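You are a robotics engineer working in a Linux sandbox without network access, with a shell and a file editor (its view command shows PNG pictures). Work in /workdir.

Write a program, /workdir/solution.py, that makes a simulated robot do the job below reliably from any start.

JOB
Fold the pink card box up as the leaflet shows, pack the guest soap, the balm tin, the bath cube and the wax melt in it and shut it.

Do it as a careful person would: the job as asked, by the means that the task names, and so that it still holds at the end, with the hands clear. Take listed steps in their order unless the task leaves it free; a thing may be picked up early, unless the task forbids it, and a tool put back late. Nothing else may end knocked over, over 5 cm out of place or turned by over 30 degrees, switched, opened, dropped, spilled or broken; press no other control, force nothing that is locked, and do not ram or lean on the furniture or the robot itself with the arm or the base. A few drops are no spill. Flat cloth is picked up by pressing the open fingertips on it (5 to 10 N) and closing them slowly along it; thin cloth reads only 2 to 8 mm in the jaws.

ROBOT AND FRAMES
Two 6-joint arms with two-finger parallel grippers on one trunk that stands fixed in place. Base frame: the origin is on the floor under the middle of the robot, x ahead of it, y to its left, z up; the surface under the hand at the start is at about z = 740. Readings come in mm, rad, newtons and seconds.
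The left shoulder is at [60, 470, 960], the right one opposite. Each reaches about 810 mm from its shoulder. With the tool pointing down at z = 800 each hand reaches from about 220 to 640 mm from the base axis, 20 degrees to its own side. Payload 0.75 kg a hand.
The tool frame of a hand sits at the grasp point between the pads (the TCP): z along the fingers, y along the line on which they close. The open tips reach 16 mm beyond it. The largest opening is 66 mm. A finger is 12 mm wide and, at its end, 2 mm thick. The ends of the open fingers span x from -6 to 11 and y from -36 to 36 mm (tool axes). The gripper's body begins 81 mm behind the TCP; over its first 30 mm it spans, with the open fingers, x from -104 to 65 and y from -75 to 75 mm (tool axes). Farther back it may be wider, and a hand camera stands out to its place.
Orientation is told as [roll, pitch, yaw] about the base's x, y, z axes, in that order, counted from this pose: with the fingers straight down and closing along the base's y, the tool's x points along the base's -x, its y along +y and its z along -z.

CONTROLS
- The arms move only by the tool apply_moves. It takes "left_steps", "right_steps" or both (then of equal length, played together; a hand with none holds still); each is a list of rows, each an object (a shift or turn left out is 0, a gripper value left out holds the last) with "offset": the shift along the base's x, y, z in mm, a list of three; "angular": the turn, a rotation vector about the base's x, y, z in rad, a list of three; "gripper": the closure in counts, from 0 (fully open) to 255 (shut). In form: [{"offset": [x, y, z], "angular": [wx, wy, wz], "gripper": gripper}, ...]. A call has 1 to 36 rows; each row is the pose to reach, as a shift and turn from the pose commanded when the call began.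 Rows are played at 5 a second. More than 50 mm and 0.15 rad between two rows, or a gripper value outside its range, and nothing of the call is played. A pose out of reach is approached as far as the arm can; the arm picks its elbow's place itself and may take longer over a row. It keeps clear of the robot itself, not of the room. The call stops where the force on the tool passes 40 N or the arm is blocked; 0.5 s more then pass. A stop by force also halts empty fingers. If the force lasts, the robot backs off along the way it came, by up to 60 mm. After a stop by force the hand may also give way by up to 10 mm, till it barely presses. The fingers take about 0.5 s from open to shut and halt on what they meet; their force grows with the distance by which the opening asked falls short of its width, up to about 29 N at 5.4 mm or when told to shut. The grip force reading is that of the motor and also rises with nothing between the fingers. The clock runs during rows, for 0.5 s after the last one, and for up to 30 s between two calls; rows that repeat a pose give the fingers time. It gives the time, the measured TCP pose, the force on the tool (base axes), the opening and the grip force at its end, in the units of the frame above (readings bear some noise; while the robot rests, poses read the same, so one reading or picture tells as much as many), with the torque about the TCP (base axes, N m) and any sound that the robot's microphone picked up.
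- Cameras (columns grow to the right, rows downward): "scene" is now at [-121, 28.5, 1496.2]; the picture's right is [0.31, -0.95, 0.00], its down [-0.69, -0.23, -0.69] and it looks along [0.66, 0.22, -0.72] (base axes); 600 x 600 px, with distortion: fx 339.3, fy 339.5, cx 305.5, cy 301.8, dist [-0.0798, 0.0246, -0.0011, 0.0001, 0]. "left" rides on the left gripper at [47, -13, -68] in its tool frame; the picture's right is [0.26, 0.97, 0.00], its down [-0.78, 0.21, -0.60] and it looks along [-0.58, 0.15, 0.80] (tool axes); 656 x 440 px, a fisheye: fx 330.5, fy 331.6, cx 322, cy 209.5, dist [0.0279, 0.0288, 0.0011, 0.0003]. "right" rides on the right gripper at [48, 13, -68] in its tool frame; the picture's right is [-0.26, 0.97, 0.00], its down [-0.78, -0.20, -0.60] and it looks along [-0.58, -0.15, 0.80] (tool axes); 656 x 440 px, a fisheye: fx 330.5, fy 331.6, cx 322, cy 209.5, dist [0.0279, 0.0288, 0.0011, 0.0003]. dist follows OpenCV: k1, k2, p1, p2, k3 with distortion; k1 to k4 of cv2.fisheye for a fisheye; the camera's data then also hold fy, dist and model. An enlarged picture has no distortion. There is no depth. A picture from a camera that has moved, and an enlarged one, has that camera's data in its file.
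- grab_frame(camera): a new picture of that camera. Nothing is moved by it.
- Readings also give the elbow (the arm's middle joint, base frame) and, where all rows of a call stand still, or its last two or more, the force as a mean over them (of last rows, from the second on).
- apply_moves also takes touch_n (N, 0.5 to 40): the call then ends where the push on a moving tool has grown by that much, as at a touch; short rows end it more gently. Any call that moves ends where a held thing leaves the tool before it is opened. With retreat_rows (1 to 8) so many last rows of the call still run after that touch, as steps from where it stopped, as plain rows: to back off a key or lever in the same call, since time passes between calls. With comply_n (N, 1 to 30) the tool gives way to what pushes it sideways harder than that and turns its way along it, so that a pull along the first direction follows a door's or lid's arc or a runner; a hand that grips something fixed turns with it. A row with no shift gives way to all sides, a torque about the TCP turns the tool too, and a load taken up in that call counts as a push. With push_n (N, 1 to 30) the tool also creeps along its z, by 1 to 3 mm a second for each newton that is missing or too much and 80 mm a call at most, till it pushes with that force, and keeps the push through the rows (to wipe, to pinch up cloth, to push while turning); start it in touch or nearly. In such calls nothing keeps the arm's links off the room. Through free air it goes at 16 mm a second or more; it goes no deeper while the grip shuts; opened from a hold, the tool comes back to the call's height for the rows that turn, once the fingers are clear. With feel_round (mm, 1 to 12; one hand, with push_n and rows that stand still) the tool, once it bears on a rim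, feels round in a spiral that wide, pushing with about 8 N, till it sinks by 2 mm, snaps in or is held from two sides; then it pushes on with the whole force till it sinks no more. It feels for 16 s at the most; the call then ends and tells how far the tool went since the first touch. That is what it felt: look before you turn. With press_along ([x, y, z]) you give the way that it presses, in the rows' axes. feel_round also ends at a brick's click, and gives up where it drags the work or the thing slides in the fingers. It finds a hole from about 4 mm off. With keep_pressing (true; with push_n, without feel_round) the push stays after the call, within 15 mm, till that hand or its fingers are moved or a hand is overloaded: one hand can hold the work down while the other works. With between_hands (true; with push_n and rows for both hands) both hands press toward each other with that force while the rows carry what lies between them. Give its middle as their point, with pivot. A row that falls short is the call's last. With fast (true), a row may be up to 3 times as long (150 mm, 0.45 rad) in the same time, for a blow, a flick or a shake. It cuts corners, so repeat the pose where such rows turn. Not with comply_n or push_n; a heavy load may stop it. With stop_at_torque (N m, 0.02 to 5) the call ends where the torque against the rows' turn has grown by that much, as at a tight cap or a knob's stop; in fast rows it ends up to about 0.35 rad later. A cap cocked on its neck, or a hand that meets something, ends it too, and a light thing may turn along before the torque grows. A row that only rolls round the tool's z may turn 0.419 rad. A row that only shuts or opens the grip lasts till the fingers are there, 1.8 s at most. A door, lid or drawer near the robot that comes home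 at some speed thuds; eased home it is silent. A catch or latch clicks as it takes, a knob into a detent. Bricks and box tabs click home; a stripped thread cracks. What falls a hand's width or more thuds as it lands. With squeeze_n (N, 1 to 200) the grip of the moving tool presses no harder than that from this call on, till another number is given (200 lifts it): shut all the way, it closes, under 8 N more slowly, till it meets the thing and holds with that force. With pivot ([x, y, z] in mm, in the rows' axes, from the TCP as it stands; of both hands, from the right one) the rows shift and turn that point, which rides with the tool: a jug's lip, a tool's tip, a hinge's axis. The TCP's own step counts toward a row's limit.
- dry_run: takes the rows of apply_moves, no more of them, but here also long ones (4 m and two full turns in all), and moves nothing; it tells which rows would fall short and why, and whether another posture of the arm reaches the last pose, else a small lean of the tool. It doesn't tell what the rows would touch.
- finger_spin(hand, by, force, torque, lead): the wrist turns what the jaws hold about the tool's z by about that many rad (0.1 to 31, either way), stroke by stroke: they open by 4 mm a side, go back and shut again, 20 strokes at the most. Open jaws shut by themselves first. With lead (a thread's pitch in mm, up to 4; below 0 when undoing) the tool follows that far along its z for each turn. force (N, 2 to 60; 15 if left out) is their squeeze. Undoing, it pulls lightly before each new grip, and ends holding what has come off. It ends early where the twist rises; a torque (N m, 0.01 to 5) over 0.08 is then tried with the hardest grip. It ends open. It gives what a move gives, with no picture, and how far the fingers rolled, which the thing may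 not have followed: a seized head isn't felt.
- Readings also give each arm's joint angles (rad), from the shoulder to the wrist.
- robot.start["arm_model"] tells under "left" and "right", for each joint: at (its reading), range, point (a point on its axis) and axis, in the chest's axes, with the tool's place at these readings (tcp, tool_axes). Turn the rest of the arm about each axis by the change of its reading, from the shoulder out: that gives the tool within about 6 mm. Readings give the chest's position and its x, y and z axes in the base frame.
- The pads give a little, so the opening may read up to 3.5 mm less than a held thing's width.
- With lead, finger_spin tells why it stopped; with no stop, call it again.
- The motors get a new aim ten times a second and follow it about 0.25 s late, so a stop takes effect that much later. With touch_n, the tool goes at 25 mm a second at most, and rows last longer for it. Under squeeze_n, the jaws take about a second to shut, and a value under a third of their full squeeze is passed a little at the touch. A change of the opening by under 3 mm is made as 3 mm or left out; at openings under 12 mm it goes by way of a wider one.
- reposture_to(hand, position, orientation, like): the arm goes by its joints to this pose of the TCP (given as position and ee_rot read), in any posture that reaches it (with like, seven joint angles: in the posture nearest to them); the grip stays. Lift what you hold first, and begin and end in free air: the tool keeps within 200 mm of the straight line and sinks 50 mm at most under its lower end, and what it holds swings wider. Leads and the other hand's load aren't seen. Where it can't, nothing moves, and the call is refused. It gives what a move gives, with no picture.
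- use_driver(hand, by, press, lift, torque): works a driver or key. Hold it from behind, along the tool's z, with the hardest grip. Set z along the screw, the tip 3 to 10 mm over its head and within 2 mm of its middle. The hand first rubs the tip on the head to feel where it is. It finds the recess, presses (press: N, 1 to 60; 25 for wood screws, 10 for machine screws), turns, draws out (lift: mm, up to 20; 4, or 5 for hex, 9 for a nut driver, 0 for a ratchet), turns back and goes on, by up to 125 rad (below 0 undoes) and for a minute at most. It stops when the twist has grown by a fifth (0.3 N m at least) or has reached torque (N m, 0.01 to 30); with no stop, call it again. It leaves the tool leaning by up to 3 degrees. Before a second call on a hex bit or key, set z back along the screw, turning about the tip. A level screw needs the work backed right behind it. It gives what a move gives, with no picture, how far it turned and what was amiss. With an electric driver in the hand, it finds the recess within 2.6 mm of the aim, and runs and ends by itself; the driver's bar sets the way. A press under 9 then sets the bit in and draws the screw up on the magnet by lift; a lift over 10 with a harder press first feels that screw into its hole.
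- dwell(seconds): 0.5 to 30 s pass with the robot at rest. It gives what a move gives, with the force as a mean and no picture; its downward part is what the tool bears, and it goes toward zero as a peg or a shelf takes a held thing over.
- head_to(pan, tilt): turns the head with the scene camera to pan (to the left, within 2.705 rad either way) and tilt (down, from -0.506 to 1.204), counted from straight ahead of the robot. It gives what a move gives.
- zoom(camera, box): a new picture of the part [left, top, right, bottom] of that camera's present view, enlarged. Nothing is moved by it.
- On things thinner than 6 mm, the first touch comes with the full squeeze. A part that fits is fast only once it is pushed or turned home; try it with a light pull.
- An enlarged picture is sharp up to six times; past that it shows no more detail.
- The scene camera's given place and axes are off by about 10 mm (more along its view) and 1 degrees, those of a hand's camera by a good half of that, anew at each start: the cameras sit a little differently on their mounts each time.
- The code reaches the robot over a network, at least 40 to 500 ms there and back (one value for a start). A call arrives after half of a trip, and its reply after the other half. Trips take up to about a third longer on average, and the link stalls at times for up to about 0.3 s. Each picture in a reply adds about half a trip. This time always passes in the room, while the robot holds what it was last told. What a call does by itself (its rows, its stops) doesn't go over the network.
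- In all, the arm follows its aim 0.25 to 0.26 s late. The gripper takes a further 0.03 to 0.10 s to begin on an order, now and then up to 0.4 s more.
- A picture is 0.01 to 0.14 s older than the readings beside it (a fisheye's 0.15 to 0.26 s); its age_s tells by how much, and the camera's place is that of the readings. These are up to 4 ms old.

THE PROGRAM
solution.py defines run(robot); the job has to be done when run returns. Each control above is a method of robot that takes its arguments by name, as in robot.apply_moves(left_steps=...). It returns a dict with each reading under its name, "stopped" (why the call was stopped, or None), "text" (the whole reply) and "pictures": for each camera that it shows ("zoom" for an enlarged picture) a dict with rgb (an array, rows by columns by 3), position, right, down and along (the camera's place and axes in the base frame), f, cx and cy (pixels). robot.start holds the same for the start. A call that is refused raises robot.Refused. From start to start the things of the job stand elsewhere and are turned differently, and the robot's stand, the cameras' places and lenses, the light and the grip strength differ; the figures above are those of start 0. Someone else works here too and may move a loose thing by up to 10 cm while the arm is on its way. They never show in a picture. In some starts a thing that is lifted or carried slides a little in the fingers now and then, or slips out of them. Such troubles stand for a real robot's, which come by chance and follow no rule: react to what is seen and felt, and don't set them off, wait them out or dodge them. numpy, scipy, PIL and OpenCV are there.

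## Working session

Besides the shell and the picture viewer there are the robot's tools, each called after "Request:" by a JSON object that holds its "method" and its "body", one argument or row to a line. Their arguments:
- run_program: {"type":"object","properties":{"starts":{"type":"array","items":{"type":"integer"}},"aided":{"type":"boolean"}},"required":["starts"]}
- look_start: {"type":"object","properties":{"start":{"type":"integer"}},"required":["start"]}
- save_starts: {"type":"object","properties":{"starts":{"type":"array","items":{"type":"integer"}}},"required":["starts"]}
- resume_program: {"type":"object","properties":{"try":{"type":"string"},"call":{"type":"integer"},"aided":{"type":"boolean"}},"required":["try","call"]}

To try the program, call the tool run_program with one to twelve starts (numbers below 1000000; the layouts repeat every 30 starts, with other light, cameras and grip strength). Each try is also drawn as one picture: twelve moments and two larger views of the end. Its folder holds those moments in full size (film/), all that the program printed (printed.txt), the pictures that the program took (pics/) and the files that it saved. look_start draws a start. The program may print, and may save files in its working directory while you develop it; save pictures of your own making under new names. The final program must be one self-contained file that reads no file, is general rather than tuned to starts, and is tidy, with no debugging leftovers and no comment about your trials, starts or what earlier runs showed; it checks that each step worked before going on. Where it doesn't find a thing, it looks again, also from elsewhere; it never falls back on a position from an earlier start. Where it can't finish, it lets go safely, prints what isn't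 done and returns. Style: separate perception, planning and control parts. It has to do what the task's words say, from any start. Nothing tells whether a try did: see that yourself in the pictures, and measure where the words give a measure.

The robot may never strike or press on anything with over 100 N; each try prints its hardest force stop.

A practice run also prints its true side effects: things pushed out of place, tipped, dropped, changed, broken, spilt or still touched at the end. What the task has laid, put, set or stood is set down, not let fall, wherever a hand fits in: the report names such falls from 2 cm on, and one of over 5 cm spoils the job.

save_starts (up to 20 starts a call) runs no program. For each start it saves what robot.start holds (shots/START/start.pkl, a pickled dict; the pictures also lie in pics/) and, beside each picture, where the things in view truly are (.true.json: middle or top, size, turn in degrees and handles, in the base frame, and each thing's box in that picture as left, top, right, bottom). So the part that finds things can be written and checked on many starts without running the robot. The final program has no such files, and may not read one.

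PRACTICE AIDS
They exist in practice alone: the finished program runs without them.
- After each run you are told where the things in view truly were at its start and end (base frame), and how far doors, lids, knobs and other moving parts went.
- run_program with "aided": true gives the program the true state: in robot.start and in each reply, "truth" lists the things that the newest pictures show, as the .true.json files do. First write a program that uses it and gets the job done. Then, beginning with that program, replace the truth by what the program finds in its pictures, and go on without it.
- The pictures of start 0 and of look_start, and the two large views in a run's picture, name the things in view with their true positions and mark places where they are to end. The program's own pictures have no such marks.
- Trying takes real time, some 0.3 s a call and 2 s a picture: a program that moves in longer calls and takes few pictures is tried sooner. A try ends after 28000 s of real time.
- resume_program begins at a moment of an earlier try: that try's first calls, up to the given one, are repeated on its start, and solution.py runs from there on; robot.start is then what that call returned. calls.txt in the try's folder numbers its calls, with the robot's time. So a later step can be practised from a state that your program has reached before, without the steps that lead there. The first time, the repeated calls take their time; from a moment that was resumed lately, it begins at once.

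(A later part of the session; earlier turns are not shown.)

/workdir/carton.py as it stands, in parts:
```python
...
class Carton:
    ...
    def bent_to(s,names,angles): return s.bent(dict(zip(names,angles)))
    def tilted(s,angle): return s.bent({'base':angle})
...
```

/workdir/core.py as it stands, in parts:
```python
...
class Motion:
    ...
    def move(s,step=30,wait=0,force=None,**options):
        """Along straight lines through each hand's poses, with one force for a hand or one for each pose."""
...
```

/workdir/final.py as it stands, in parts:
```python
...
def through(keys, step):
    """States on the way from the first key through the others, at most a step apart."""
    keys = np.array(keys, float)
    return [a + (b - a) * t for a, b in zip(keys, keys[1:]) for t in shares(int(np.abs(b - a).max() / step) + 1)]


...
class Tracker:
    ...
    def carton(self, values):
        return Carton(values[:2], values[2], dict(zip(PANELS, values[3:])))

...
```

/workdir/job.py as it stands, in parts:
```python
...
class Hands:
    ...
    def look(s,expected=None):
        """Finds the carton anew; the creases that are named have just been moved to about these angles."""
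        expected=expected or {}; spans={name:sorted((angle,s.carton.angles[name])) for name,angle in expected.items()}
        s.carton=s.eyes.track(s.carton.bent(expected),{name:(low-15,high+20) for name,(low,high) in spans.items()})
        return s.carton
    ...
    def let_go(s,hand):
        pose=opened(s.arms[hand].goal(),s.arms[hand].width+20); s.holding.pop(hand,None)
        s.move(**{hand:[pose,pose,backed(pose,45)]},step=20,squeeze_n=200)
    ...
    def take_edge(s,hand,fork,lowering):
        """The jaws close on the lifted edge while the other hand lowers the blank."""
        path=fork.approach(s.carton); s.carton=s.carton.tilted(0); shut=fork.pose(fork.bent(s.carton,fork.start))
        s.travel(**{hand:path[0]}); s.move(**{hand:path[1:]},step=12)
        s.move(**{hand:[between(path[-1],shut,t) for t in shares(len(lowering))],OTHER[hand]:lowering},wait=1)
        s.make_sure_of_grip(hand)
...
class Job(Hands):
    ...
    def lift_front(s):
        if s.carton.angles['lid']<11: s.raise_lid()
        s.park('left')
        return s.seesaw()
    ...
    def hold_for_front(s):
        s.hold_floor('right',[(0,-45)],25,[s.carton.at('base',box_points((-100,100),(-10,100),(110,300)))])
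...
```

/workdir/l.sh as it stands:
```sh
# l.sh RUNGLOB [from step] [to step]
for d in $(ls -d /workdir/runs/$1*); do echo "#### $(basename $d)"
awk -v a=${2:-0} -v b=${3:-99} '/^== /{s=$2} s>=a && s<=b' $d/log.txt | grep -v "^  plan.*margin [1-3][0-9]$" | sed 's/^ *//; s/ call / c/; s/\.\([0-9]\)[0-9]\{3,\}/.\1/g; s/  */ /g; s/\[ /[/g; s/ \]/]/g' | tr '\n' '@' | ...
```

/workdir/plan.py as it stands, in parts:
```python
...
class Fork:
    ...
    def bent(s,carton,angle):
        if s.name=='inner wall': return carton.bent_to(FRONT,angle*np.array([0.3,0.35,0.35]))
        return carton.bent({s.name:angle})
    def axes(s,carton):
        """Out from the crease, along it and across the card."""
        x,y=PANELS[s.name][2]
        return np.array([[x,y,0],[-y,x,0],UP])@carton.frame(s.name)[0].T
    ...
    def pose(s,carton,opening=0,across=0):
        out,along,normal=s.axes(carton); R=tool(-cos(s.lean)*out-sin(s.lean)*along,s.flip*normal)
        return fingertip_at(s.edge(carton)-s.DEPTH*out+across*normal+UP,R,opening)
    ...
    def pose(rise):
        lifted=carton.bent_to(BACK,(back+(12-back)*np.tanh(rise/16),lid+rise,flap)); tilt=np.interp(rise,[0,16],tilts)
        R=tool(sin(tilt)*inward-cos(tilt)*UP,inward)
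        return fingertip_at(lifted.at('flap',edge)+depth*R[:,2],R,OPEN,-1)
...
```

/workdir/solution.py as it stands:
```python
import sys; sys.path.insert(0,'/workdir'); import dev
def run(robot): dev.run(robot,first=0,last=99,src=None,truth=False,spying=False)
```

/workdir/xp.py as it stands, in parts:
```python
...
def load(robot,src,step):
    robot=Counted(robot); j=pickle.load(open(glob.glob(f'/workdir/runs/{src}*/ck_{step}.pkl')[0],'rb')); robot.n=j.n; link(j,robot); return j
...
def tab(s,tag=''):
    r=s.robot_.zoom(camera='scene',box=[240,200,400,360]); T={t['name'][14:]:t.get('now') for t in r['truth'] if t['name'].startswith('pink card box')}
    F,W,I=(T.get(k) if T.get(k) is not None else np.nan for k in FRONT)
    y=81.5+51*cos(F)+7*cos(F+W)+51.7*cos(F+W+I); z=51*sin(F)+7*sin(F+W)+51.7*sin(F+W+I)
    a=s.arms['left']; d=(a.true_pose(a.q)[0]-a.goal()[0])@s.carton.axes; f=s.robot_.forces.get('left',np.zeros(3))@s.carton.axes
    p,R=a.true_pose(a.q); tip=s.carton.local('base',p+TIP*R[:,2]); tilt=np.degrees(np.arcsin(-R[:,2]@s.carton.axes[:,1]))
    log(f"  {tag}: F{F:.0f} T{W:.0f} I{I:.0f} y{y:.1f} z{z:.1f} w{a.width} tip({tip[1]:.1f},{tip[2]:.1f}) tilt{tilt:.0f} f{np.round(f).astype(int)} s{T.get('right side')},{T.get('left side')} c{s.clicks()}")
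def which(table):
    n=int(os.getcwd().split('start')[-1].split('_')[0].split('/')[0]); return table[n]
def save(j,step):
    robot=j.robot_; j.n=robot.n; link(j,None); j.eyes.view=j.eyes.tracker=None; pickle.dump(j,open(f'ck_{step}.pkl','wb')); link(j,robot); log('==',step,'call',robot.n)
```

```bash
cd /workdir; for r in 088 089 090 091; do for d in runs/$r*; do echo "## $d"; head -60 $d/log.txt | cut -c1-130; done; done | head -130
```

```text
## runs/088_start36
  plan right (0, 0, 0, 0) margin 30
    123 (366,-35,27.8) tilt=7 L=8 ERR d(1.6,0.1,-0.1)  
  plan left (0, 52, -14, -1) margin 30
    grip left 2.2 lag 1.3
  plan right (0, 38, 60, 90) margin 23
    130 (367,-33,27.5) tilt=0 F=16 T=18 I=18 L=18 ERR d(2.4,0.4,-0.4)  
  k0: F24 T13 I13 y166.1 z65.4 w1.9 tip(141.8,34.7) tilt37 f[-2  4 -2] s84.0,84.6 c0
  c1: F20 T61 I16 y124.4 z75.8 w1.9 tip(130.0,36.1) tilt-6 f[-3 22  6] s84.0,84.6 c0
  c2: F-0 T101 I12 y110.5 z54.3 w2.2 tip(127.4,17.6) tilt-21 f[-4 25  7] s84.0,84.6 c0
  c3: F61 T43 I6 y86.2 z100.0 w1.9 tip(100.8,63.5) tilt-20 f[-3 20 -4] s81.8,82.2 c0
  c4: F34 T44 I5 y130.5 z86.9 w1.9 tip(127.2,47.7) tilt6 f[  2 -13  -6] s81.8,82.2 c0
    142 (366,-34,27.8) F=30 T=49 I=-3 ERR I-8 
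  rest: F28 T44 I5 y139.3 z81.4 w22.1 tip(131.8,91.5) tilt6 f[ 0  1 -6] s81.8,82.2 c0
  plan left (-10, 1) margin 11
    148 (366,-34,27.8) F=49 T=58 I=23 ERR T-12 I+14 
  F150l=34
  text: left hand out of reach, approached as far as the arm can: row 1 (row 1: the arm can't take that pose from this posture; sh
  text: left hand out of reach, approached as far as the arm can: row 1 (row 1: the arm can't take that pose from this posture; sh
  text: left hand out of reach, approached as far as the arm can: row 1 (row 1: the arm can't take that pose from this posture; sh
  text: left hand out of reach, approached as far as the arm can: row 1 (row 1: the arm can't take that pose from this posture; sh
    width 40.3
  closed: F73 T19 I80 y45.0 z63.0 w40.3 tip(82.2,4.0) tilt-5 f[ 3 -2 13] s84.0,84.7 c0
  F162l=38
  light: F71 T28 I72 y45.6 z63.2 w41.3 tip(82.7,3.5) tilt-4 f[ 1  8 37] s84.0,84.7 c0
  open: F52 T26 I81 y66.4 z65.6 w40.0 tip(90.1,2.7) tilt7 f[ 2 -5 10] s83.5,84.0 c0
  shut: F52 T26 I81 y66.5 z65.6 w40.0 tip(90.1,2.7) tilt7 f[ 1 -5  9] s83.4,83.9 c0
  rocked: F64 T24 I81 y53.3 z63.0 w39.4 tip(89.6,3.4) tilt-4 f[ 2 14 25] s82.2,82.8 c0
  open: F48 T29 I80 y69.4 z65.5 w39.4 tip(93.0,2.4) tilt7 f[ 2 -3 11] s82.1,82.7 c0
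  shut: F48 T29 I80 y69.4 z65.6 w39.4 tip(93.1,2.4) tilt7 f[ 1  1 10] s82.1,82.7 c0
  F174l=35
  rocked: F62 T26 I80 y55.6 z63.0 w38.7 tip(92.3,3.3) tilt-5 f[ 1 20 29] s81.4,81.9 c0
## runs/089_start36
  plan right (0, 0, 0, 0) margin 30
    123 (366,-35,27.8) tilt=7 L=8  
  plan left (0, 52, -14, -1) margin 30
    grip left 3.8 lag 1.5
  plan right (0, 38, 60, 90) margin 23
    131 (369,-37,27.8) tilt=0 F=15 T=17 I=17 L=18 ERR d(1.9,0.3,-0.4)  
    134 (368,-38,28.0) F=24 T=46 I=6  
== 9 call 134
  rest: F26 T43 I6 y143.2 z79.1 w22.1 tip(132.1,92.2) tilt6 f[ 0  1 -6] s82.8,84.6 c0
  plan left (-10, 1) margin 8
  k2 want [99.9 61.6] 39: F54 T69 I8 y73.5 z85.8 w39.7 tip(96.9,64.3) tilt47 f[-1  9  3] s81.5,81.8 c0
  k3 want [76.8 54.1] 49: F90 T65 I5 y26.7 z71.4 w47.7 tip(62.9,75.4) tilt50 f[-1  8 13] s82.3,82.6 c0
  text: stopped in row 2 (left hand): the force on the tool passed its limit at 40 N (the readings are from after the stop); the c
  k4 want [63.  43.6] 58: F94 T74 I3 y20.0 z60.9 w56.0 tip(47.8,76.8) tilt47 f[-1 13 19] s81.4,81.5 c0
  k5 want [61.  38.3] 51: F94 T74 I2 y20.0 z60.9 w51.8 tip(44.5,68.3) tilt30 f[-2 10 21] s81.3,81.5 c0
  k6 want [61.9 32.4] 46: F93 T75 I2 y20.6 z60.9 w45.8 tip(45.1,59.6) tilt12 f[-1  7 20] s81.4,81.6 c0
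  k7 want [66.  22.7] 37: F94 T64 I19 y19.9 z56.7 w37.4 tip(48.2,57.6) tilt1 f[ 0 12 26] s82.1,82.1 c0
  k8 want [71.1 17.2] 30: F92 T70 I19 y21.3 z52.3 w31.0 tip(47.0,55.1) tilt-2 f[ 0  7 24] s85.5,85.5 c0
  last: F88 T87 I9 y24.4 z47.0 w6.1 tip(55.9,52.4) tilt-3 f[  2 -13  19] s91.4,91.5 c0
  text: left hand out of reach, approached as far as the arm can: row 1 (row 1: the arm can't take that pose from this posture; sh
  text: stopped in row 3 (left hand): the force on the tool passed its limit at 47 N (the readings are from after the stop); the c
  closed: F89 T98 I51 y47.6 z6.8 w0.0 tip(63.1,37.7) tilt-5 f[ 0  3 15] s90.1,90.1 c0
  F160l=33
  light: F89 T98 I61 y56.0 z2.3 w0.0 tip(65.7,35.8) tilt-5 f[ 2 -8 32] s90.1,90.1 c0
  open: F88 T97 I47 y44.5 z9.2 w11.2 tip(61.9,40.0) tilt10 f[  1 -11   7] s90.1,90.2 c0
  shut: F90 T96 I47 y43.6 z8.9 w0.0 tip(65.6,38.7) tilt9 f[-1  3  5] s90.0,90.0 c0
  rocked: F90 T98 I57 y53.2 z2.6 w0.0 tip(68.0,36.2) tilt-4 f[ 0  9 21] s90.0,90.0 c0
  open: F90 T97 I46 y43.5 z8.7 w11.2 tip(62.8,39.6) tilt9 f[  1 -12   7] s90.0,90.0 c0
  shut: F90 T97 I46 y43.4 z8.6 w0.0 tip(64.7,38.5) tilt9 f[ 0 -7  7] s90.0,90.0 c0
  rocked: F91 T99 I57 y52.9 z2.7 w0.0 tip(67.9,35.9) tilt-4 f[-1 10 20] s90.0,90.0 c0
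## runs/090_start36
  plan left (-10, 1) margin 7
  k2 want [110.9  52.1] 66: F55 T70 I8 y71.3 z85.4 w64.6 tip(109.4,53.4) tilt41 f[-1 10  3] s81.5,81.8 c0
  k3 want [84.  50.7] 66: F51 T46 I5 y102.3 z97.0 w65.3 tip(82.4,51.0) tilt38 f[-2 10  4] s81.5,81.8 c0
  k4 want [67.9 45. ] 66: F59 T46 I5 y89.2 z99.2 w65.9 tip(70.0,41.5) tilt31 f[-1 14  4] s81.5,81.8 c0
  k5 want [63.5 39. ] 56: F63 T46 I5 y81.8 z99.6 w56.6 tip(68.5,30.3) tilt19 f[-1 14  2] s81.5,81.8 c0
  k6 want [61.9 31.8] 48: F72 T46 I5 y67.3 z98.6 w48.0 tip(69.1,20.6) tilt6 f[-2 14  4] s81.5,81.8 c0
  k7 want [65.6 22. ] 38: F80 T45 I5 y53.8 z95.7 w38.7 tip(73.5,12.3) tilt-6 f[-2 18  5] s81.5,81.8 c0
  k8 want [70.9 16.4] 31: F82 T49 I5 y46.1 z91.3 w32.0 tip(77.0,9.4) tilt-9 f[-1 16  5] s81.5,81.8 c0
  last: F90 T28 I4 y50.3 z100.9 w13.4 tip(78.0,17.0) tilt-9 f[ 1 -7  8] s81.5,81.8 c0
  closed: F92 T20 I0 y58.8 z105.7 w3.5 tip(80.7,20.6) tilt-9 f[ 0 -1 11] s81.4,81.7 c0
  F156l=35
  light: F91 T20 I0 y59.0 z105.7 w4.2 tip(80.3,20.2) tilt-8 f[ 0 -3 35] s81.5,81.8 c0
  open: F78 T24 I2 y78.5 z107.0 w14.4 tip(79.5,19.7) tilt5 f[ 0 -3  7] s81.5,81.8 c0
  shut: F79 T17 I-0 y85.6 z108.5 w2.9 tip(80.9,20.9) tilt5 f[-1  0  9] s81.5,81.8 c0
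  rocked: F91 T16 I-0 y64.4 z107.3 w2.6 tip(76.8,21.4) tilt-6 f[-2 12 18] s81.5,81.8 c0
  open: F76 T23 I2 y82.0 z107.0 w13.8 tip(77.2,19.9) tilt6 f[-1 -6  3] s81.5,81.8 c0
  shut: F78 T17 I0 y85.9 z108.4 w2.9 tip(80.0,20.8) tilt5 f[ 0 -1  7] s81.5,81.8 c0
  rocked: F90 T17 I0 y64.6 z107.1 w2.9 tip(75.8,21.1) tilt-6 f[-1 11 19] s81.5,81.8 c0
## runs/091_start36
  plan left (-10, 1) margin 7
  k2 want [108.5  47.8] 59: F62 T68 I8 y63.2 z85.3 w58.2 tip(106.5,48.5) tilt43 f[0 8 5] s81.5,81.8 c0
  k3 want [80.4 49.6] 42: F78 T68 I9 y40.5 z76.7 w42.6 tip(77.6,52.9) tilt47 f[-2 10  7] s81.5,81.8 c0
  k4 want [65.2 40.4] 55: F92 T60 I8 y25.1 z72.2 w56.6 tip(61.3,47.8) tilt46 f[-1 19 11] s82.0,82.1 c0
  k5 want [64.1 49.9] 64: F91 T50 I6 y31.0 z82.9 w65.9 tip(60.9,53.4) tilt51 f[ 1  1 -2] s82.0,82.1 c0
  k6 want [60.5 38.2] 51: F91 T50 I45 y23.5 z50.2 w51.2 tip(57.8,42.8) tilt25 f[ 0 16 10] s82.9,82.9 c0
  k7 want [61.4 31.9] 47: F87 T78 I52 y35.9 z21.9 w48.3 tip(63.7,25.5) tilt8 f[ 0 11  4] s87.7,87.7 c0
  k8 want [65.6 22. ] 38: F88 T92 I57 y48.5 z7.0 w38.1 tip(68.2,15.8) tilt-4 f[-1 11  5] s89.3,89.3 c0
  k9 want [70.9 16.4] 31: F89 T96 I63 y56.6 z2.3 w31.4 tip(71.7,11.6) tilt-8 f[ 0 10  4] s90.0,90.0 c0
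  last: F90 T69 I110 y73.3 z1.8 w12.5 tip(77.1,13.4) tilt-8 f[ 1 -2  4] s89.2,89.4 c0
  closed: F90 T69 I111 y74.9 z1.7 w9.9 tip(78.3,13.1) tilt-8 f[ 1 -5  1] s89.0,89.1 c0
  text: heard: click, click
  light: F90 T80 I100 y75.0 z0.4 w10.6 tip(79.0,3.4) tilt-8 f[ 0 -3 16] s89.0,89.1 c2
```

```bash
cd /workdir; ls -la final.py; grep -n -A3 "FRONT_CREASING =" final.py; grep -n -A16 "def crease_front" final.py; for r in 074 076 083; do bash l.sh $r 8 8 | cut -c1-330; done; bash l.sh 092_start37 8 8
```

```text
-rw-r--r-- 1 agent agent 103428 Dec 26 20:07 final.py
2122:    def crease_front(self):
2123-        """Breaks the three creases of the front, so that it can be rolled."""
2124-        self.park('left')
2125-        lowering = self.seesaw()
2126-        keys = [(16, 18, 18), (16, 80, 14), (62, 30, 6), (32, 38, 4)]
2127-        fork = self.plan.fork(
2128-            'left', self.carton, 'inner wall', [0], [52], 100,
2129-            [self.carton.tilted(0).bent_to(FRONT, key) for key in keys[1:3]]
2130-        )
2131-        self.take_edge('left', fork, lowering)
2132-        self.carton = self.carton.bent_to(FRONT, keys[0]).bent({'lid': 18, 'back wall': 0})
2133-        self.hold_floor(
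2134-            'right', [(0, -45)], 25, [self.carton.at('base', box_points((-100, 100), (-10, 100), (110, 300)))]
2135-        )
2136-        path = [fork.pose(self.carton.bent_to(FRONT, state)) for state in through(keys, 12)]
2137-        push = -12 * self.carton.axes @ [0, cos(20), sin(20)]
2138-        self.move(left=[fork.pose(self.carton)], force={'left': push}, wait=1)
#### 074_start102
#### 074_start110
== 8 c119 t 304.1 ; 125 (400,-37,32.8) tilt=8 L=9  ; grip left 2.1 lag 2.0 ; 133 (402,-35,33.0) tilt=-0 F=14 T=18 I=18 L=17 fbe=-27 nbe=-35  ; 138 (403,-37,32.8) F=19 T=36 I=10 
#### 074_start61
#### 074_start75
== 8 c145 t 356.6 ; 151 (374,-41,31.6) tilt=15 L=9 fw=10  ; grip left 3.5 lag 1.3 ; 158 (378,-42,31.8) tilt=-0 F=14 T=17 I=17 L=19 fs=86 fbe=-32 fw=8 nbe=-34 nw=3  ; 165 (379,-43,31.9) F=20 T=35 I=12 fs=83 fw=4 ns=81 
#### 076_start121
== 8 c115 t 327.9 ; 121 (373,-37,29.0) tilt=8 L=8 ERR d(2.0,0.6,-0.2)  ; grip left 3.8 lag 2.5 ; 129 (373,-34,29.0) tilt=0 F=14 T=17 I=17 L=19 ERR d(1.8,0.8,-0.4)  ; 134 (372,-34,29.2) F=22 T=35 I=7 fs=84 ns=81 
#### 076_start39
== 8 c116 t 290.3 ; 122 (401,-27,33.6) tilt=4 L=4  ; !! SETBACK the blank did not rise ; 127 (400,-26,32.4) tilt=-0 T=-4 I=3 L=10  ; 131 (400,-26,32.4)  ; 138 (401,-27,32.4) L=28  ; 144 (400,-23,32.2) tilt=10 L=9  ; grip left 3.6 lag 1.1 ; 151 (400,-22,32.0) tilt=0 F=16 T=17 I=16 L=20 ERR d(2.0,0.2,-0.3)  ; 156 (399,-22,32.2) F=
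#### 083_start34
== 8 c119 t 297.5 ; 125 (377,-60,28.9) tilt=8 L=8 ERR d(1.6,-0.2,-0.1)  ; grip left 3.2 lag 1.4 ; 132 (376,-60,29.2) tilt=0 F=15 T=18 I=18 L=18 ERR d(1.8,0.3,-0.3)  ; 137 (375,-60,29.5) F=21 T=36 I=8 ns=82 
#### 083_start35
== 8 c120 t 290.2 ; 126 (391,-53,35.1) tilt=4 L=5  ; !! SETBACK the blank did not rise ; 131 (391,-53,34.8) tilt=-0 T=-3 L=11  ; 135 (391,-53,34.8) L=13  ; 142 (391,-53,34.8) L=29  ; 148 (390,-50,34.7) tilt=8 L=9  ; grip left 3.6 lag 2.7 ; 154 (393,-52,34.9) tilt=0 F=15 T=17 I=16 L=19  ; 159 (393,-52,35.0) F=23 T=35 I=8 ns=82 
#### 083_start36
== 8 c117 t 302.9 ; 123 (366,-35,27.9) tilt=7 L=8  ; grip left 2.2 lag 1.2 ; 130 (367,-34,27.9) tilt=0 F=15 T=18 I=18 L=18 ERR d(1.8,0.3,-0.3)  ; 135 (366,-35,28.1) F=21 T=38 I=9 
#### 083_start37
#### 092_start37
== 8 c118 t 283.3 ; 124 (366,-51,26.5) tilt=8 L=8  ; grip left 3.4 lag 1.9 ; 132 (367,-49,26.9) tilt=0 F=14 T=17 I=17 L=20 fbe=-28  ; 135 (367,-49,27.0) F=17 T=48 I=6 ns=82 
```

```bash
cd /workdir; cat > ex1.py <<'E'
from xp import *
def run(robot):
    s=load(robot,which({40:'092_start40',43:'092_start43'}),8); s.motion.heard=''
    keys=[(16,18,18,0,0),(45,14,14,3,-3),(55,14,14,3,-3),(16,40,14,11,4),(12,70,14,11,4),(0,98,14,12,12),(55,40,4,0,0),(30,48,4,0,0)]
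    lowering=s.lift_front()
    fork=s.plan.fork('left',s.carton,'inner wall',[0],[52],100,[s.carton.tilted(0).bent_to(FRONT,key) for key in keys[2:-1]])
    s.take_edge('left',fork,lowering); s.carton=s.carton.bent_to(FRONT,keys[0]).bent({'lid':18,'back wall':0})
    s.hold_for_front(); tab(s,'held')
    for a,b in zip(keys,keys[1:]):
        states=through([a,b],12); loads=[s.carton.axes@[0,-back,-down] for *_,back,down in states]
        s.move(left=[fork.pose(s.carton.bent_to(FRONT,state)) for state in states],force={'left':loads},step=15); tab(s,str(b))
    s.let_go('left'); s.look(dict(zip(FRONT,(24,46,6)))); tab(s,'rest'); save(s,9)
E
echo "import sys; sys.path.insert(0,'/workdir'); from ex1 import run" > solution.py; grep -n "^== 8" runs/092_start4[03]/log.txt
```

```text
runs/092_start40/log.txt:53:== 8 call 138 t 349.9
runs/092_start43/log.txt:48:== 8 call 126 t 305.6
```

Request:
{"method": "resume_program", "body": {
  "try": "092_start40",
  "call": 138,
  "aided": true
}}

```text
start 40: the program crashed; ended at 377 s after 13 calls; force stops 0; side effects: jeans basket was pushed out of place; treat box is still touched; treat box inner is still touched; picture: runs/093_start40/film.png
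truly, at the start (base frame, mm): pink card box middle [436.0, -37.0, 741.0], turned 176.0 degrees; guest soap middle [401.0, 294.0, 757.0], turned -95.0 degrees; pink card box inside top [436.0, -39.0, 743.0], turned 176.0 degrees; balm tin middle [465.0, 262.0, 755.0], turned -99.0 degrees; bath cube middle [534.0, 281.0, 758.0], turned -106.0 degrees; wax melt middle [599.0, 251.0, 755.0], turned -93.0 degrees; treat tray middle [497.0, 263.0, 745.0], turned -99.0 degrees; pink card box right side middle [314.0, -28.0, 741.0], turned to -0.0 degrees (shut 90.0, open 0.0); pink card box right back ear middle [307.0, -135.0, 741.0], turned to 0.0 degrees (shut 90.0, open 0.0); pink card box back wall middle [428.0, -144.0, 741.0], turned to -0.0 degrees (shut 90.0, open 0.0); pink card box right front ear middle [322.0, 79.0, 741.0], turned to -0.0 degrees (shut 90.0, open 0.0); pink card box inner wall middle [448.0, 127.0, 741.0], turned to -0.0 degrees (shut 90.0, open 0.0); pink card box right lid wing middle [309.0, -241.0, 741.0], turned to 0.0 degrees (shut 90.0, open 0.0); pink card box front wall middle [444.0, 70.0, 741.0], turned to -0.0 degrees (shut 90.0, open 0.0); pink card box lid middle [421.0, -246.0, 741.0], turned to 0.0 degrees (shut 90.0, open 0.0); pink card box wall top middle [446.0, 99.0, 741.0], turned to -0.0 degrees (shut 90.0, open 0.0)
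truly, at the end (base frame, mm): pink card box middle [396.0, -46.0, 741.0], turned -146.0 degrees; guest soap middle [401.0, 294.0, 757.0], turned -95.0 degrees; pink card box inside top [397.0, -47.0, 743.0], turned -146.0 degrees; balm tin middle [465.0, 262.0, 755.0], turned -99.0 degrees; bath cube middle [534.0, 281.0, 758.0], turned -106.0 degrees; wax melt middle [599.0, 251.0, 755.0], turned -93.0 degrees; pink card box inner wall middle [310.0, 82.0, 776.0], turned to 19.6 degrees (shut 90.0, open 0.0); pink card box wall top middle [321.0, 65.0, 756.0], turned to 13.1 degrees (shut 90.0, open 0.0); pink card box back wall middle [456.0, -135.0, 741.0], turned to 0.1 degrees (shut 90.0, open 0.0); pink card box front wall middle [336.0, 42.0, 748.0], turned to 14.5 degrees (shut 90.0, open 0.0); pink card box left front ear middle [407.0, 64.0, 770.0], turned to 77.0 degrees (shut 90.0, open 0.0); pink card box right side middle [313.0, -101.0, 767.0], turned to 83.8 degrees (shut 90.0, open 0.0); pink card box right front ear middle [290.0, -15.0, 770.0], turned to 77.7 degrees (shut 90.0, open 0.0); pink card box left side middle [478.0, 9.0, 767.0], turned to 83.8 degrees (shut 90.0, open 0.0); pink card box right back ear middle [355.0, -195.0, 765.0], turned to -37.8 degrees (shut 90.0, open 0.0); pink card box left back ear middle [549.0, -65.0, 765.0], turned to -37.2 degrees (shut 90.0, open 0.0)
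truly, parts that move: pink card box right side turns from 90 (shut) to 0 (open) degrees: -0 at the start, -0 to 161 on the way, 83.8 at the end; pink card box right back ear turns from 90 (shut) to 0 (open) degrees: 0 at the start, -77.8 to 3.3 on the way, -37.8 at the end; pink card box back wall turns from 90 (shut) to 0 (open) degrees: -0 at the start, -3 to 3.1 on the way, 0.1 at the end; pink card box right front ear turns from 90 (shut) to 0 (open) degrees: -0 at the start, -77.8 to 150.8 on the way, 77.7 at the end; pink card box inner wall turns from 90 (shut) to 0 (open) degrees: -0 at the start, -0 to 19.6 on the way, 19.6 at the end; pink card box right lid wing turns from 90 (shut) to 0 (open) degrees: 0 at the start, 0 to 0 on the way, 0 at the end; pink card box front wall turns from 90 (shut) to 0 (open) degrees: -0 at the start, -0 to 14.5 on the way, 14.5 at the end; pink card box lid turns from 90 (shut) to 0 (open) degrees: 0 at the start, 0 to 75.3 on the way, 15.7 at the end
Traceback (most recent call last):
  File "/workdir/ex1.py", line 8, in run
    s.hold_for_front(); tab(s,'held')
    ~~~~~~~~~~~~~~~~^^
  File "/workdir/job.py", line 175, in hold_for_front
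    s.hold_floor('right',[(0,-45)],25,[s.carton.at('base',box_points((-100,100),(-10,100),(110,300)))])
    ~~~~~~~~~~~~^^^^^^^^^^^^^^^^^^^^^^^^^^^^^^^^^^^^^^^^^^^^^^^^^^^^^^^^^^^^^^^^^^^^^^^^^^^^^^^^^^^^^^^
  File "/workdir/job.py", line 38, in hold_floor
    if not s.look().is_near(before,10,5): raise Setback('the carton has moved')
                                          ^^^^^^^^^^^^^^^^^^^^^^^^^^^^^^^^^^^^^
geo.Setback: the carton has moved
```

```bash
cd /workdir; bash l.sh 092_start40 0 7 | cut -c1-900
```

```text
#### 092_start40
== 0 c0 t 0 ; calibration [1.2 0.9 0.8 0.8 0.8 1.2 0.8 0.9 0.7 0.9 0.4 1.2] ; room edge 305.0 leaflet 690.0 tray [498.2 257.2 748.] 170.0 right 167 (437,-44,-4.9)  ; gauge d(-0.9,6.5,0.6) 
== 1 c34 t 97.8 ; 42 (359,-48,21.3)  ; 51 (382,-47,27.8)  ; 56 (396,-42,32.1)  ; 61 (401,-41,33.4) 
== 2 c61 t 154.1 ; 65 (401,-41,33.4)  ; 72 (401,-40,33.3) L=4  ; 79 (401,-41,33.2) L=31 
== 3 c79 t 189.3 ; 86 (400,-39,33.3) tilt=10 L=10  ; grip left 6.5 lag 4.1 ; 96 (394,-43,32.1) tilt=-0 L=21 fs=55  ; 98 (383,-43,32.1) tilt=20  ; grip right 2.5 lag 1.0 ; 106 (392,-40,32.8) tilt=-0 fs=48 ns=55  ; 108 (391,-40,32.9) 
== 4 c108 t 267.2 ; 112 (391,-40,32.9)  ; 119 (392,-40,32.9) ns=85 nfe=-37 nbe=-38 
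== 5 c119 t 289.5 ; F123l=32 ; 126 (392,-40,32.9) fs=86 ffe=-37 fbe=-38 
== 6 c126 t 307.2 ; grip left 2.0 lag 2.2 ; 132 (392,-40,32.4) nfe=77 
== 7 c132 t 330.1 ; grip left 2.0 lag 1.7 ; 138 (392,-39,32.6) ffe=78 
```

View /workdir/runs/092_start40/film.png

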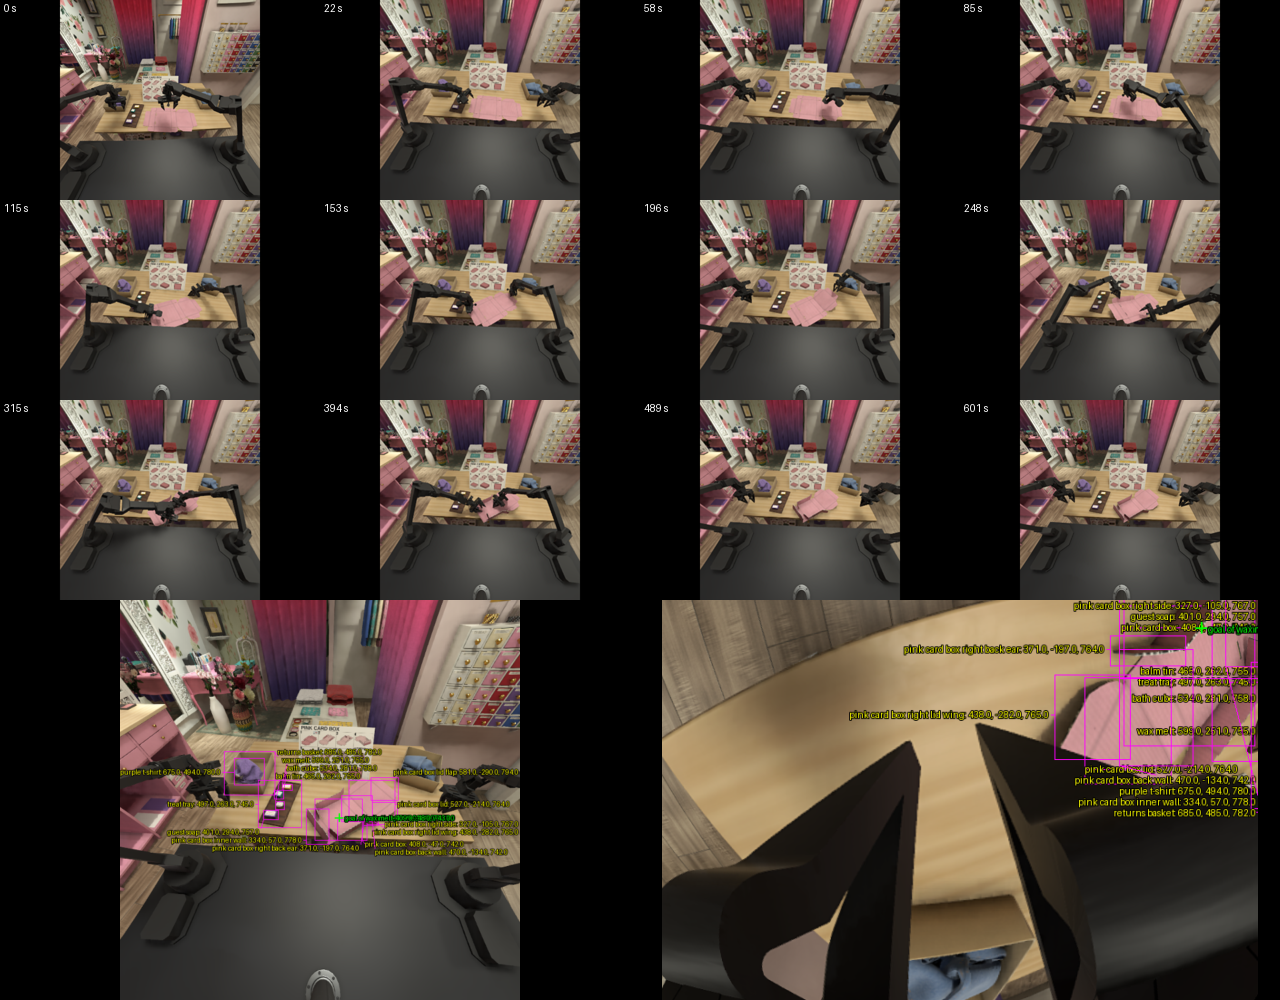

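```bash
cd /workdir; python3 -c "
from PIL import Image
import glob
f=sorted(glob.glob('runs/092_start40/film/*.png')); print(Image.open(f[0]).size)
W=Image.new('RGB',(1200,800))
for i,k in enumerate([1,3,4,5,6,7]):
    im=Image.open(f[k]); s=im.size[0]/200; W.paste(im.crop((int(100*s),int(55*s),int(180*s),int(135*s))).resize((400,400),Image.LANCZOS),(i%3*400,i//3*400))
W.save('tmp/a.png')"; cat vision.py
```

```text
(640, 400)
from carton import *
'## Perception: pictures'
def blurred(image,sigma): return cv2.GaussianBlur(image.astype(np.float32),(0,0),sigma)
def sample(image,pixels):
    """Image values at (column, row) places; 0 outside the image."""
    return map_coordinates(image,pixels.reshape(-1,2).T[::-1],order=1).reshape(pixels.shape[:-1])
def given_camera(picture): return np.array([picture[key] for key in ('right','down','along')]).T,np.array(picture['position'])
class View:
    """A picture, the axes and position of its camera, and where it shows pink card (1), something else (-1) or the dark robot (0)."""
    def __init__(s,picture,camera=None):
        s.picture=picture; s.axes,s.position=s.camera=camera or given_camera(picture)
        s.rgb=blurred(picture['rgb'],0.8); red,green,blue=cv2.split(s.rgb); bright=np.percentile(red,90)
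        s.pink=(red+blue-2*green)/(red+green+blue+30); s.colour=(red+blue-2*green)*200/bright
        dark=(red<0.28*bright)|((red<0.5*bright)&(red-blue<0.1*bright))
        dark=cv2.morphologyEx(dark.astype(np.uint8),cv2.MORPH_OPEN,np.ones((5,5)))
        s.clear=1-cv2.dilate(dark,np.ones((7,7))).astype(np.float32)
        s.card=np.where(blue>red,-1,np.clip((s.pink-0.035)/0.03,-1,1))*s.clear
    def project(s,points,camera=None):
        axes,position=camera or s.camera; picture=s.picture; lens=picture.get('dist')
        x,y,z=np.moveaxis((np.asarray(points,float)-position)@axes,-1,0)
        if picture.get('model')=='fisheye':
            radius=np.hypot(x,y)+1e-9; angle=np.arctan2(radius,z); scale=angle*np.polyval([*lens[::-1],1],angle**2)/radius
        else:
            scale=1/np.maximum(z,1)
            if lens is not None: scale=scale*np.polyval([lens[1],lens[0],1],np.minimum((x*x+y*y)*scale**2,3))
        return np.stack([picture['f']*x*scale+picture['cx'],picture.get('fy',picture['f'])*y*scale+picture['cy']],-1)
    def against(s,wood):
        """Brightness and hue (two logarithms), both relative to the colour of the table."""
        red,green,blue=cv2.split((s.rgb+4)/np.float32(wood+4))
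        return green,np.dstack([np.log(red/green),np.log(blue/green)])
def lowered(view,points,by):
    """The points that look the same but lie this much lower."""
    rays=points-view.position
    return points-by*rays/rays[...,2:]
class TopView:
    """A square grid on a level plane, on which shapes are sought."""
    def __init__(s,view,middle,reach,cell,z):
        span=np.arange(-reach,reach+cell/2,cell); s.cell=cell
        s.points=np.stack(np.meshgrid(middle[0]+span,middle[1]+span,[z],indexing='ij'),-1)[:,:,0]; s.pixels=view.project(s.points)
    def of(s,image): return sample(image,s.pixels).astype(np.float32)
    def stamp(s,outlines,yaw,radius):
        half=int(radius/s.cell); shape=np.zeros((2*half+1,)*2,np.uint8)
        for outline in outlines:
            corners=(np.array(outline)@spin(yaw)[:2,:2].T)[:,::-1]/s.cell+half
            cv2.fillPoly(shape,[np.int32(corners*16)],1,shift=4)
        return shape.astype(np.float32)
    def best_match(s,layers,yaws):
        """The score, place and yaw at which the layers' images agree most with their templates."""
        best=(-np.inf,None,None)
        for yaw in yaws:
            scores=sum(cv2.matchTemplate(image,template,cv2.TM_CCORR) for image,template in layers(yaw))
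            _,score,_,(column,row)=cv2.minMaxLoc(scores); half=(len(s.points)-len(scores))//2
            if score>best[0]: best=(score,s.points[row+half,column+half],float(yaw))
        return best
def ringed(shape,width):
    """A template that counts for a shape and against the ring round it."""
    template=2*shape-cv2.dilate(shape,np.ones((2*width+1,)*2))
    return template/np.abs(template).sum()
def along_lines(corners,gap):
    """Points on a polyline in a panel, each with the line's direction."""
    corners=np.pad(np.array(corners,float),((0,0),(0,1))); points,ways=[],[]
    for a,b in zip(corners,corners[1:]):
        count=int(np.linalg.norm(b-a)/gap); points+=[a+(b-a)*(i+0.5)/count for i in range(count)]; ways+=[unit(b-a)]*count
    return np.reshape(points,(-1,3)),np.reshape(ways,(-1,3))
'## Perception: the flat blank as a target for calibration'
HALF_RIM=[[(0,188.3),(35,188.3),(37,191.2),(69,191.2),(71,188.3),(92,188.3),(94,132.5),(97.5,132.5),(97.5,82)],
 [(99.5,80),(99.5,138),(136.5,138),(146,118.5),(146,78.2),(147.7,78.2),(147.7,-78.2),(146,-78.2),(146,-116),(136,-136),(99.5,-136),(99.5,-80)],
 [(96.5,-82),(96.5,-132.6),(92,-132.6)],
 [(93,-139),(102,-141.5),(112,-149),(123,-163),(135.5,-186),(135.5,-262),(92,-278),(92,-285.7),(87,-285.7),(76.5,-327.6),(0,-327.6)],
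 [(35,73),(72,73),(72,77.3),(35,77.3),(35,73)]]
'# How large the errors of an arm tend to be.'
ERROR_SPREAD=np.array([1,1,1,2.5,2.5,5,.7,.7,.7,4,4,4,.4,.4,.4,3,3,3])
def blank_rim(blank):
    """Points on the rim of the flat blank's upper face, and the ways outward and along at each."""
    points,ways=(np.vstack(part) for part in zip(*[along_lines(line,4.3) for line in HALF_RIM]))
    points,outward,ways=(np.vstack([half,half*[-1,1,1]]) for half in (points,np.cross(UP,ways),ways))
    return blank.at('base',points+HALF_CARD*UP),outward@blank.axes.T,ways@blank.axes.T
def find_carton(view,carton,reach,turns):
    """The carton, shifted and turned to where it best matches the pink of the view, and how well it does (up to 1)."""
    level=TABLE+2*HALF_CARD; top=TopView(view,carton.place,reach+350,4,level)
    table=np.percentile(top.of(np.clip(view.pink,-0.1,0.1)+1-view.clear)[87:-87,87:-87],10)
    image=top.of(blurred(np.clip((view.pink-np.clip(table,-0.08,-0.03)-0.065)/0.04,-1,1)*view.clear,0.7))
    def layers(yaw):
        outlines=[lowered(view,face,face[:,2:]-level)[:,:2]-carton.place for face in carton.moved(carton.place,yaw).faces(view.position)]
        return [(image,ringed(top.stamp(outlines,0,350),3))]
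    score,place,yaw=top.best_match(layers,carton.yaw+turns)
    return carton.moved(place,wrap(yaw)),score
def rim_in_view(view,camera,points,outward,along):
    """The pixels of points on a rim, and the rim's normals there."""
    pixels,ahead,outside=view.project([points,points+0.5*along,points+0.5*outward],camera)
    normals=(ahead-pixels)[:,::-1]*[-1,1]; normals*=np.where(((outside-pixels)*normals).sum(1)<0,-1,1)[:,None]
    return pixels,normals/np.linalg.norm(normals,axis=1)[:,None]
def find_rim(view,pixels,normals,reach,against_card=False):
    """Where the pink ends near each pixel, or dips if card lies behind; how sharply it does; and whether the place is in the open."""
    offsets=np.arange(-reach-2,reach+2.01,0.5); lines=pixels[:,None]+normals[:,None]*offsets[:,None]
    profiles=np.mean([sample(view.colour,lines+aside*normals[:,None,::-1]*[-1,1]) for aside in (-1.5,0,1.5)],0)
    drop=np.where(np.reshape(against_card,(-1,1)),8*gaussian_filter1d(profiles,2.5,axis=1,order=2),-2*gaussian_filter1d(profiles,1.5,axis=1,order=1))
    peak=(drop*np.exp(-0.5*(offsets/reach)**2))[:,5:-5].argmax(1)+5
    before,top,after=(drop[np.arange(len(pixels)),peak+k] for k in (-1,0,1))
    found=pixels+normals*(offsets[peak]+0.5*np.clip(0.5*(before-after)/(before-2*top+after-1e-6),-1,1))[:,None]
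    return found,top,np.min([sample(view.clear,found+k*normals) for k in (-3,0,3)],0)>0.9
def moved_along(camera,old,new):
    """The camera that sees the new blank as this one sees the old."""
    R=new.axes@old.axes.T
    return R@camera[0],new.centre+R@(camera[1]-old.centre)
def sight_blank(view,blank):
    """The camera that lays the blank's rim on the picture and the weights of its six values, or None if the rim does not fit."""
    seen,_=find_carton(view,blank,60,np.arange(-9,10,1.5)); camera=moved_along(view.camera,seen,blank); rim=blank_rim(blank)
    def changed(by): return turn(by[:3]/100)@camera[0],camera[1]+by[3:]
    def misses(by): return np.r_[((view.project(rim[0],changed(by))-found)*normals).sum(1)[usable],by*0.01*reach]
    for reach in (20,12,7,4,3,3):
        pixels,normals=rim_in_view(view,camera,*rim); found,drop,clear=find_rim(view,pixels,normals,reach); usable=clear&(drop>4)
        fit=least_squares(misses,np.zeros(6),loss='cauchy',f_scale=max(0.4,reach/6),max_nfev=15); camera=changed(fit.x)
    if (np.abs(fit.fun[:-6])<1).sum()<max(70,0.75*usable.sum()): return None
    spread=np.linalg.inv(fit.jac.T@fit.jac)+np.diag([0.01]*3+[0.1]*3)
    return camera,np.linalg.cholesky(np.linalg.inv(spread)).T
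def calibrate(arms,sightings,blank):
    """Sets each arm's errors so that its camera stands where the sightings put it, and tells where the blank lies then."""
    def unpack(x): return dict(zip(HANDS,x[3:].reshape(2,-1)*ERROR_SPREAD)),Carton(blank.place+x[:2],blank.yaw+x[2])
    def misses(x):
        errors,placed=unpack(x); parts=[]
        for hand,q,picture,(axes,position),weights in sightings:
            model=moved_along(arms[hand].camera(picture,q,errors[hand]),placed,blank)
            parts.append(weights@np.r_[100*turn_vector(model[0]@axes.T),model[1]-position])
        return np.concatenate([*parts,x[3:]])
    while min(sum(sighting[0]==hand for sighting in sightings) for hand in HANDS)>=4:
        fit=least_squares(misses,np.zeros(3+2*len(ERROR_SPREAD)),loss='soft_l1',ftol=1e-4)
        worst=np.abs(fit.fun[:6*len(sightings)]).reshape(-1,6).max(1); log('  calibration',worst)
        if worst.max()<5:
            errors,placed=unpack(fit.x)
            for hand in HANDS: arms[hand].errors=errors[hand]
            return placed
        del sightings[worst.argmax()]
    raise Setback('the hand cameras did not see the blank well')
'## Perception: the room and the treats'
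'# The middle and the spread of each hue.'
HUES={'white':((-0.14,0.31),0.17),'tray':((0.16,0.12),0.25),'guest soap':((0.3,0.95),0.4),'balm tin':((-0.14,0.31),0.17),'bath cube':((-1.1,0.25),0.6),'wax melt':((0.03,-0.7),0.4)}
def likeness(hue,name):
    middle,spread=HUES[name]
    return np.clip(2.5-2*np.linalg.norm(hue-middle,axis=2)/spread,0,1)
def table_colour(view,blank):
    """The colour round the flat blank."""
    points,outward,_=blank_rim(blank); pixels=view.project(points+20*outward); pixels=pixels[sample(view.card,pixels)<-0.9]
    return np.array([np.percentile(sample(channel,pixels),60) for channel in cv2.split(view.rgb)])
def patches(mask):
    """For each cell of the mask, the size of the patch that it is a part of."""
    _,labels,stats,_=cv2.connectedComponentsWithStats(mask.astype(np.uint8))
    return stats[labels,cv2.CC_STAT_AREA]*(labels>0)
class Room:
    """The table's near edge, the tray, the foot of the leaning leaflet, and points on what the hands must keep off."""
    def __init__(s,view,blank):
        top=TopView(view,(500,0),700,5,TABLE); x,y,_=np.moveaxis(top.points,-1,0)
        light,hue=view.against(table_colour(view,blank)); brightness=top.of(light)
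        table=(brightness>0.58)&(top.of(np.linalg.norm(hue,axis=2))<0.14)
        share=(table|(top.of(view.card)>0.5))[:,abs(y[0])<400].mean(1)
        s.edge=x[(np.convolve(share,[1]*8+[-1]*8,'same')*(x[:,0]<400)).argmax(),0]
        brown=np.where(brightness<0.72,top.of(likeness(hue,'tray'))*(brightness>0.22),-1)*(x>s.edge)*(x<800)
        _,middle,s.tray_yaw=top.best_match(lambda yaw:[(np.float32(brown),ringed(top.stamp([rectangle(*TRAY)],yaw,200),4))],range(0,180,2))
        s.tray=lowered(view,middle,-8); s.tray_right=(s.tray[1]+rectangle(*TRAY)@spin(s.tray_yaw)[1,:2]).min()
        white=patches(cv2.morphologyEx(np.uint8((top.of(likeness(hue,'white'))>0.5)&(brightness>0.8)&(x>s.edge)),cv2.MORPH_CLOSE,np.ones((3,3))))
        sheet=white==white.max(); s.leaflet=x[sheet].min(); span=y[sheet&(x<s.leaflet+80)]
        leaflet=[(s.leaflet+0.65*rise,along,TABLE+rise) for rise in range(0,280,14) for along in sweep(span.min(),span.max(),14)]
        known=(s.off_tray(top.points)<35)|(blank.distance(top.points)<25)|((x>s.leaflet-10)&(y>span.min()-90)&(y<span.max()+90))
        other=patches(cv2.morphologyEx(np.uint8(~table&~known&(x>s.edge+20)&(x<900)),cv2.MORPH_OPEN,np.ones((3,3))))>150
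        s.obstacles=np.vstack([leaflet,*[top.points[::3,::3][other[::3,::3]]+rise*UP for rise in (25,55,85)]])
    def off_tray(s,points):
        """How far outside the tray's rim the points lie."""
        return (np.abs((points-s.tray)@spin(s.tray_yaw))[...,:2]-np.divide(TRAY,2)).max(-1)
def find_treat(view,wood,room,name,middle,reach):
    """The point that a treat stands on and its yaw, from its colour and its white label, or None."""
    length,width,height=TREATS[name]; top=TopView(view,middle,reach+45,1.5,TRAY_FLOOR+height); light,hue=view.against(wood)
    maps={kind:top.of(likeness(hue,kind)*np.clip(5*light-(2.5 if kind in ('white','balm tin') else 0.5),0,1)) for kind in ('white',*TREATS)}
    foreign=sum(image for kind,image in maps.items() if kind not in (name,'balm tin'))
    def layers(yaw):
        label=top.stamp([rectangle(0.76*length,0.7*width)],yaw,45); face=top.stamp([top_of(name)],yaw,45)
        frame,ring=face-label,cv2.dilate(face,np.ones((7,7)))-face
        return [(np.maximum(maps['white'],0.6*maps[name]),label/label.sum()),(maps[name],frame/frame.sum()),(foreign,-ring/ring.sum())]
    score,place,yaw=top.best_match(layers,[0] if name=='balm tin' else range(0,180,4)); log('    treat',name,place,yaw,'%.2f'%score)
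    if score<1.05: return None
    return lowered(view,place,0 if room.off_tray(place)<0 else TRAY_FLOOR-TABLE)-height*UP,yaw
exec(open('/workdir/tracker.py').read())
'## Perception: the cameras'
class Eyes:
    """Takes the pictures and keeps what was learnt from them."""
    def __init__(s,robot,arms):
        s.robot,s.arms=robot,arms; s.room=None; s.treats={}; s.wood={}; s.fixed={'base'}
    def picture(s,camera): return s.robot.grab_frame(camera=camera)['pictures'][camera]
    def close_view(s,points,border):
        """The scene camera's picture, enlarged round the points."""
        pixels=s.wide.project(points); limits=np.array(s.wide.rgb.shape[1::-1])
        scale=s.wide.picture['f']/950; size=int(np.clip(np.ptp(pixels,axis=0).max()+2*border*scale,520*scale,limits.min()))
        left,top=map(int,np.clip((pixels.min(0)+pixels.max(0)-size)/2,0,limits-size))
        picture=s.robot.zoom(camera='scene',box=[left,top,left+size,top+size])['pictures']['zoom']
        return View(picture,s.wide.camera)
    def register(s,blank):
        """Sets the scene camera so that it sees the flat blank in this place."""
        sighting=sight_blank(s.close_view(blank_rim(blank)[0],60),blank)
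        if not sighting: raise Setback('the outline of the blank was not found')
        s.wide=View(s.wide.picture,sighting[0])
    def first_look(s):
        """The blank and the room, to within a few centimetres."""
        for pan in (0.05,-0.3,0.4):
            s.robot.head_to(pan=pan,tilt=0.87); s.wide=View(s.picture('scene'))
            blank,score=find_carton(s.wide,Carton((420,-60),0),240,np.arange(-180,180,3))
            if score>0.4:
                s.register(blank)
                return blank,Room(s.wide,blank)
        raise Setback('the blank is not in sight')
    def sight(s,hand,blank):
        view=View(s.picture(hand)); sighting=sight_blank(view,blank)
        return [(hand,s.arms[hand].q,view.picture,*sighting)] if sighting else []
    def settle(s,sightings,blank):
        """Calibrates all three cameras, if the blank has lain still, and gives its true place."""
        rim=blank_rim(blank)[0]; before=s.wide.project(rim); s.register(blank)
        if np.abs(s.wide.project(rim)-before).max()>0.6: raise Setback('the blank has moved')
        colours=[table_colour(View(picture,camera),blank) for hand,_,picture,camera,_ in sightings if hand=='left']
        placed=calibrate(s.arms,sightings,blank); s.wide=View(s.wide.picture,moved_along(s.wide.camera,blank,placed))
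        s.wood={'scene':table_colour(s.wide,placed),'left':np.median(colours,0)}; s.room=Room(s.wide,placed)
        return placed
    def track(s,expected,loose):
        """Looks for the carton where it is expected, then round that place, and then all over the table."""
        for reach,turns in ((0,0),(130,40),(330,180)):
            start=find_carton(s.close_view(expected.surface(),1.3*reach),expected,reach,sweep(-turns,turns,4))[0] if reach else expected
            s.tracker=Tracker(s.close_view(start.surface(),45),start,loose,s.fixed); carton=s.tracker.fit(start)
            if s.tracker.share>(0.6 if reach else 0.86): return carton
        raise Setback('the carton cannot be made out')
    def find_treats(s,carton):
        """On the tray, in the box or near them."""
        s.treats={}; places=np.vstack([s.room.tray+np.outer((-150,150),spin(s.room.tray_yaw)[:,0]),carton.surface(['base'])])
        middle=(places.min(0)+places.max(0))/2
        for border in (70,220):
            view=s.close_view(places,border)
            for name in TREATS:
                found=s.treats.get(name) or find_treat(view,s.wood['scene'],s.room,name,middle,np.abs(places-middle).max()+border)
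                if found: s.treats[name]=found
            if len(s.treats)==len(TREATS): break
    def spot_treats(s,names,middle,reach):
        """With the left hand's camera; tells whether they were all found."""
        arm=s.arms['left']; picture=s.picture('left'); view=View(picture,arm.camera(picture,arm.q))
        found={name:find_treat(view,s.wood['left'],s.room,name,middle,reach) for name in names}
        s.treats.update({name:place for name,place in found.items() if place})
        return all(found.values())
```

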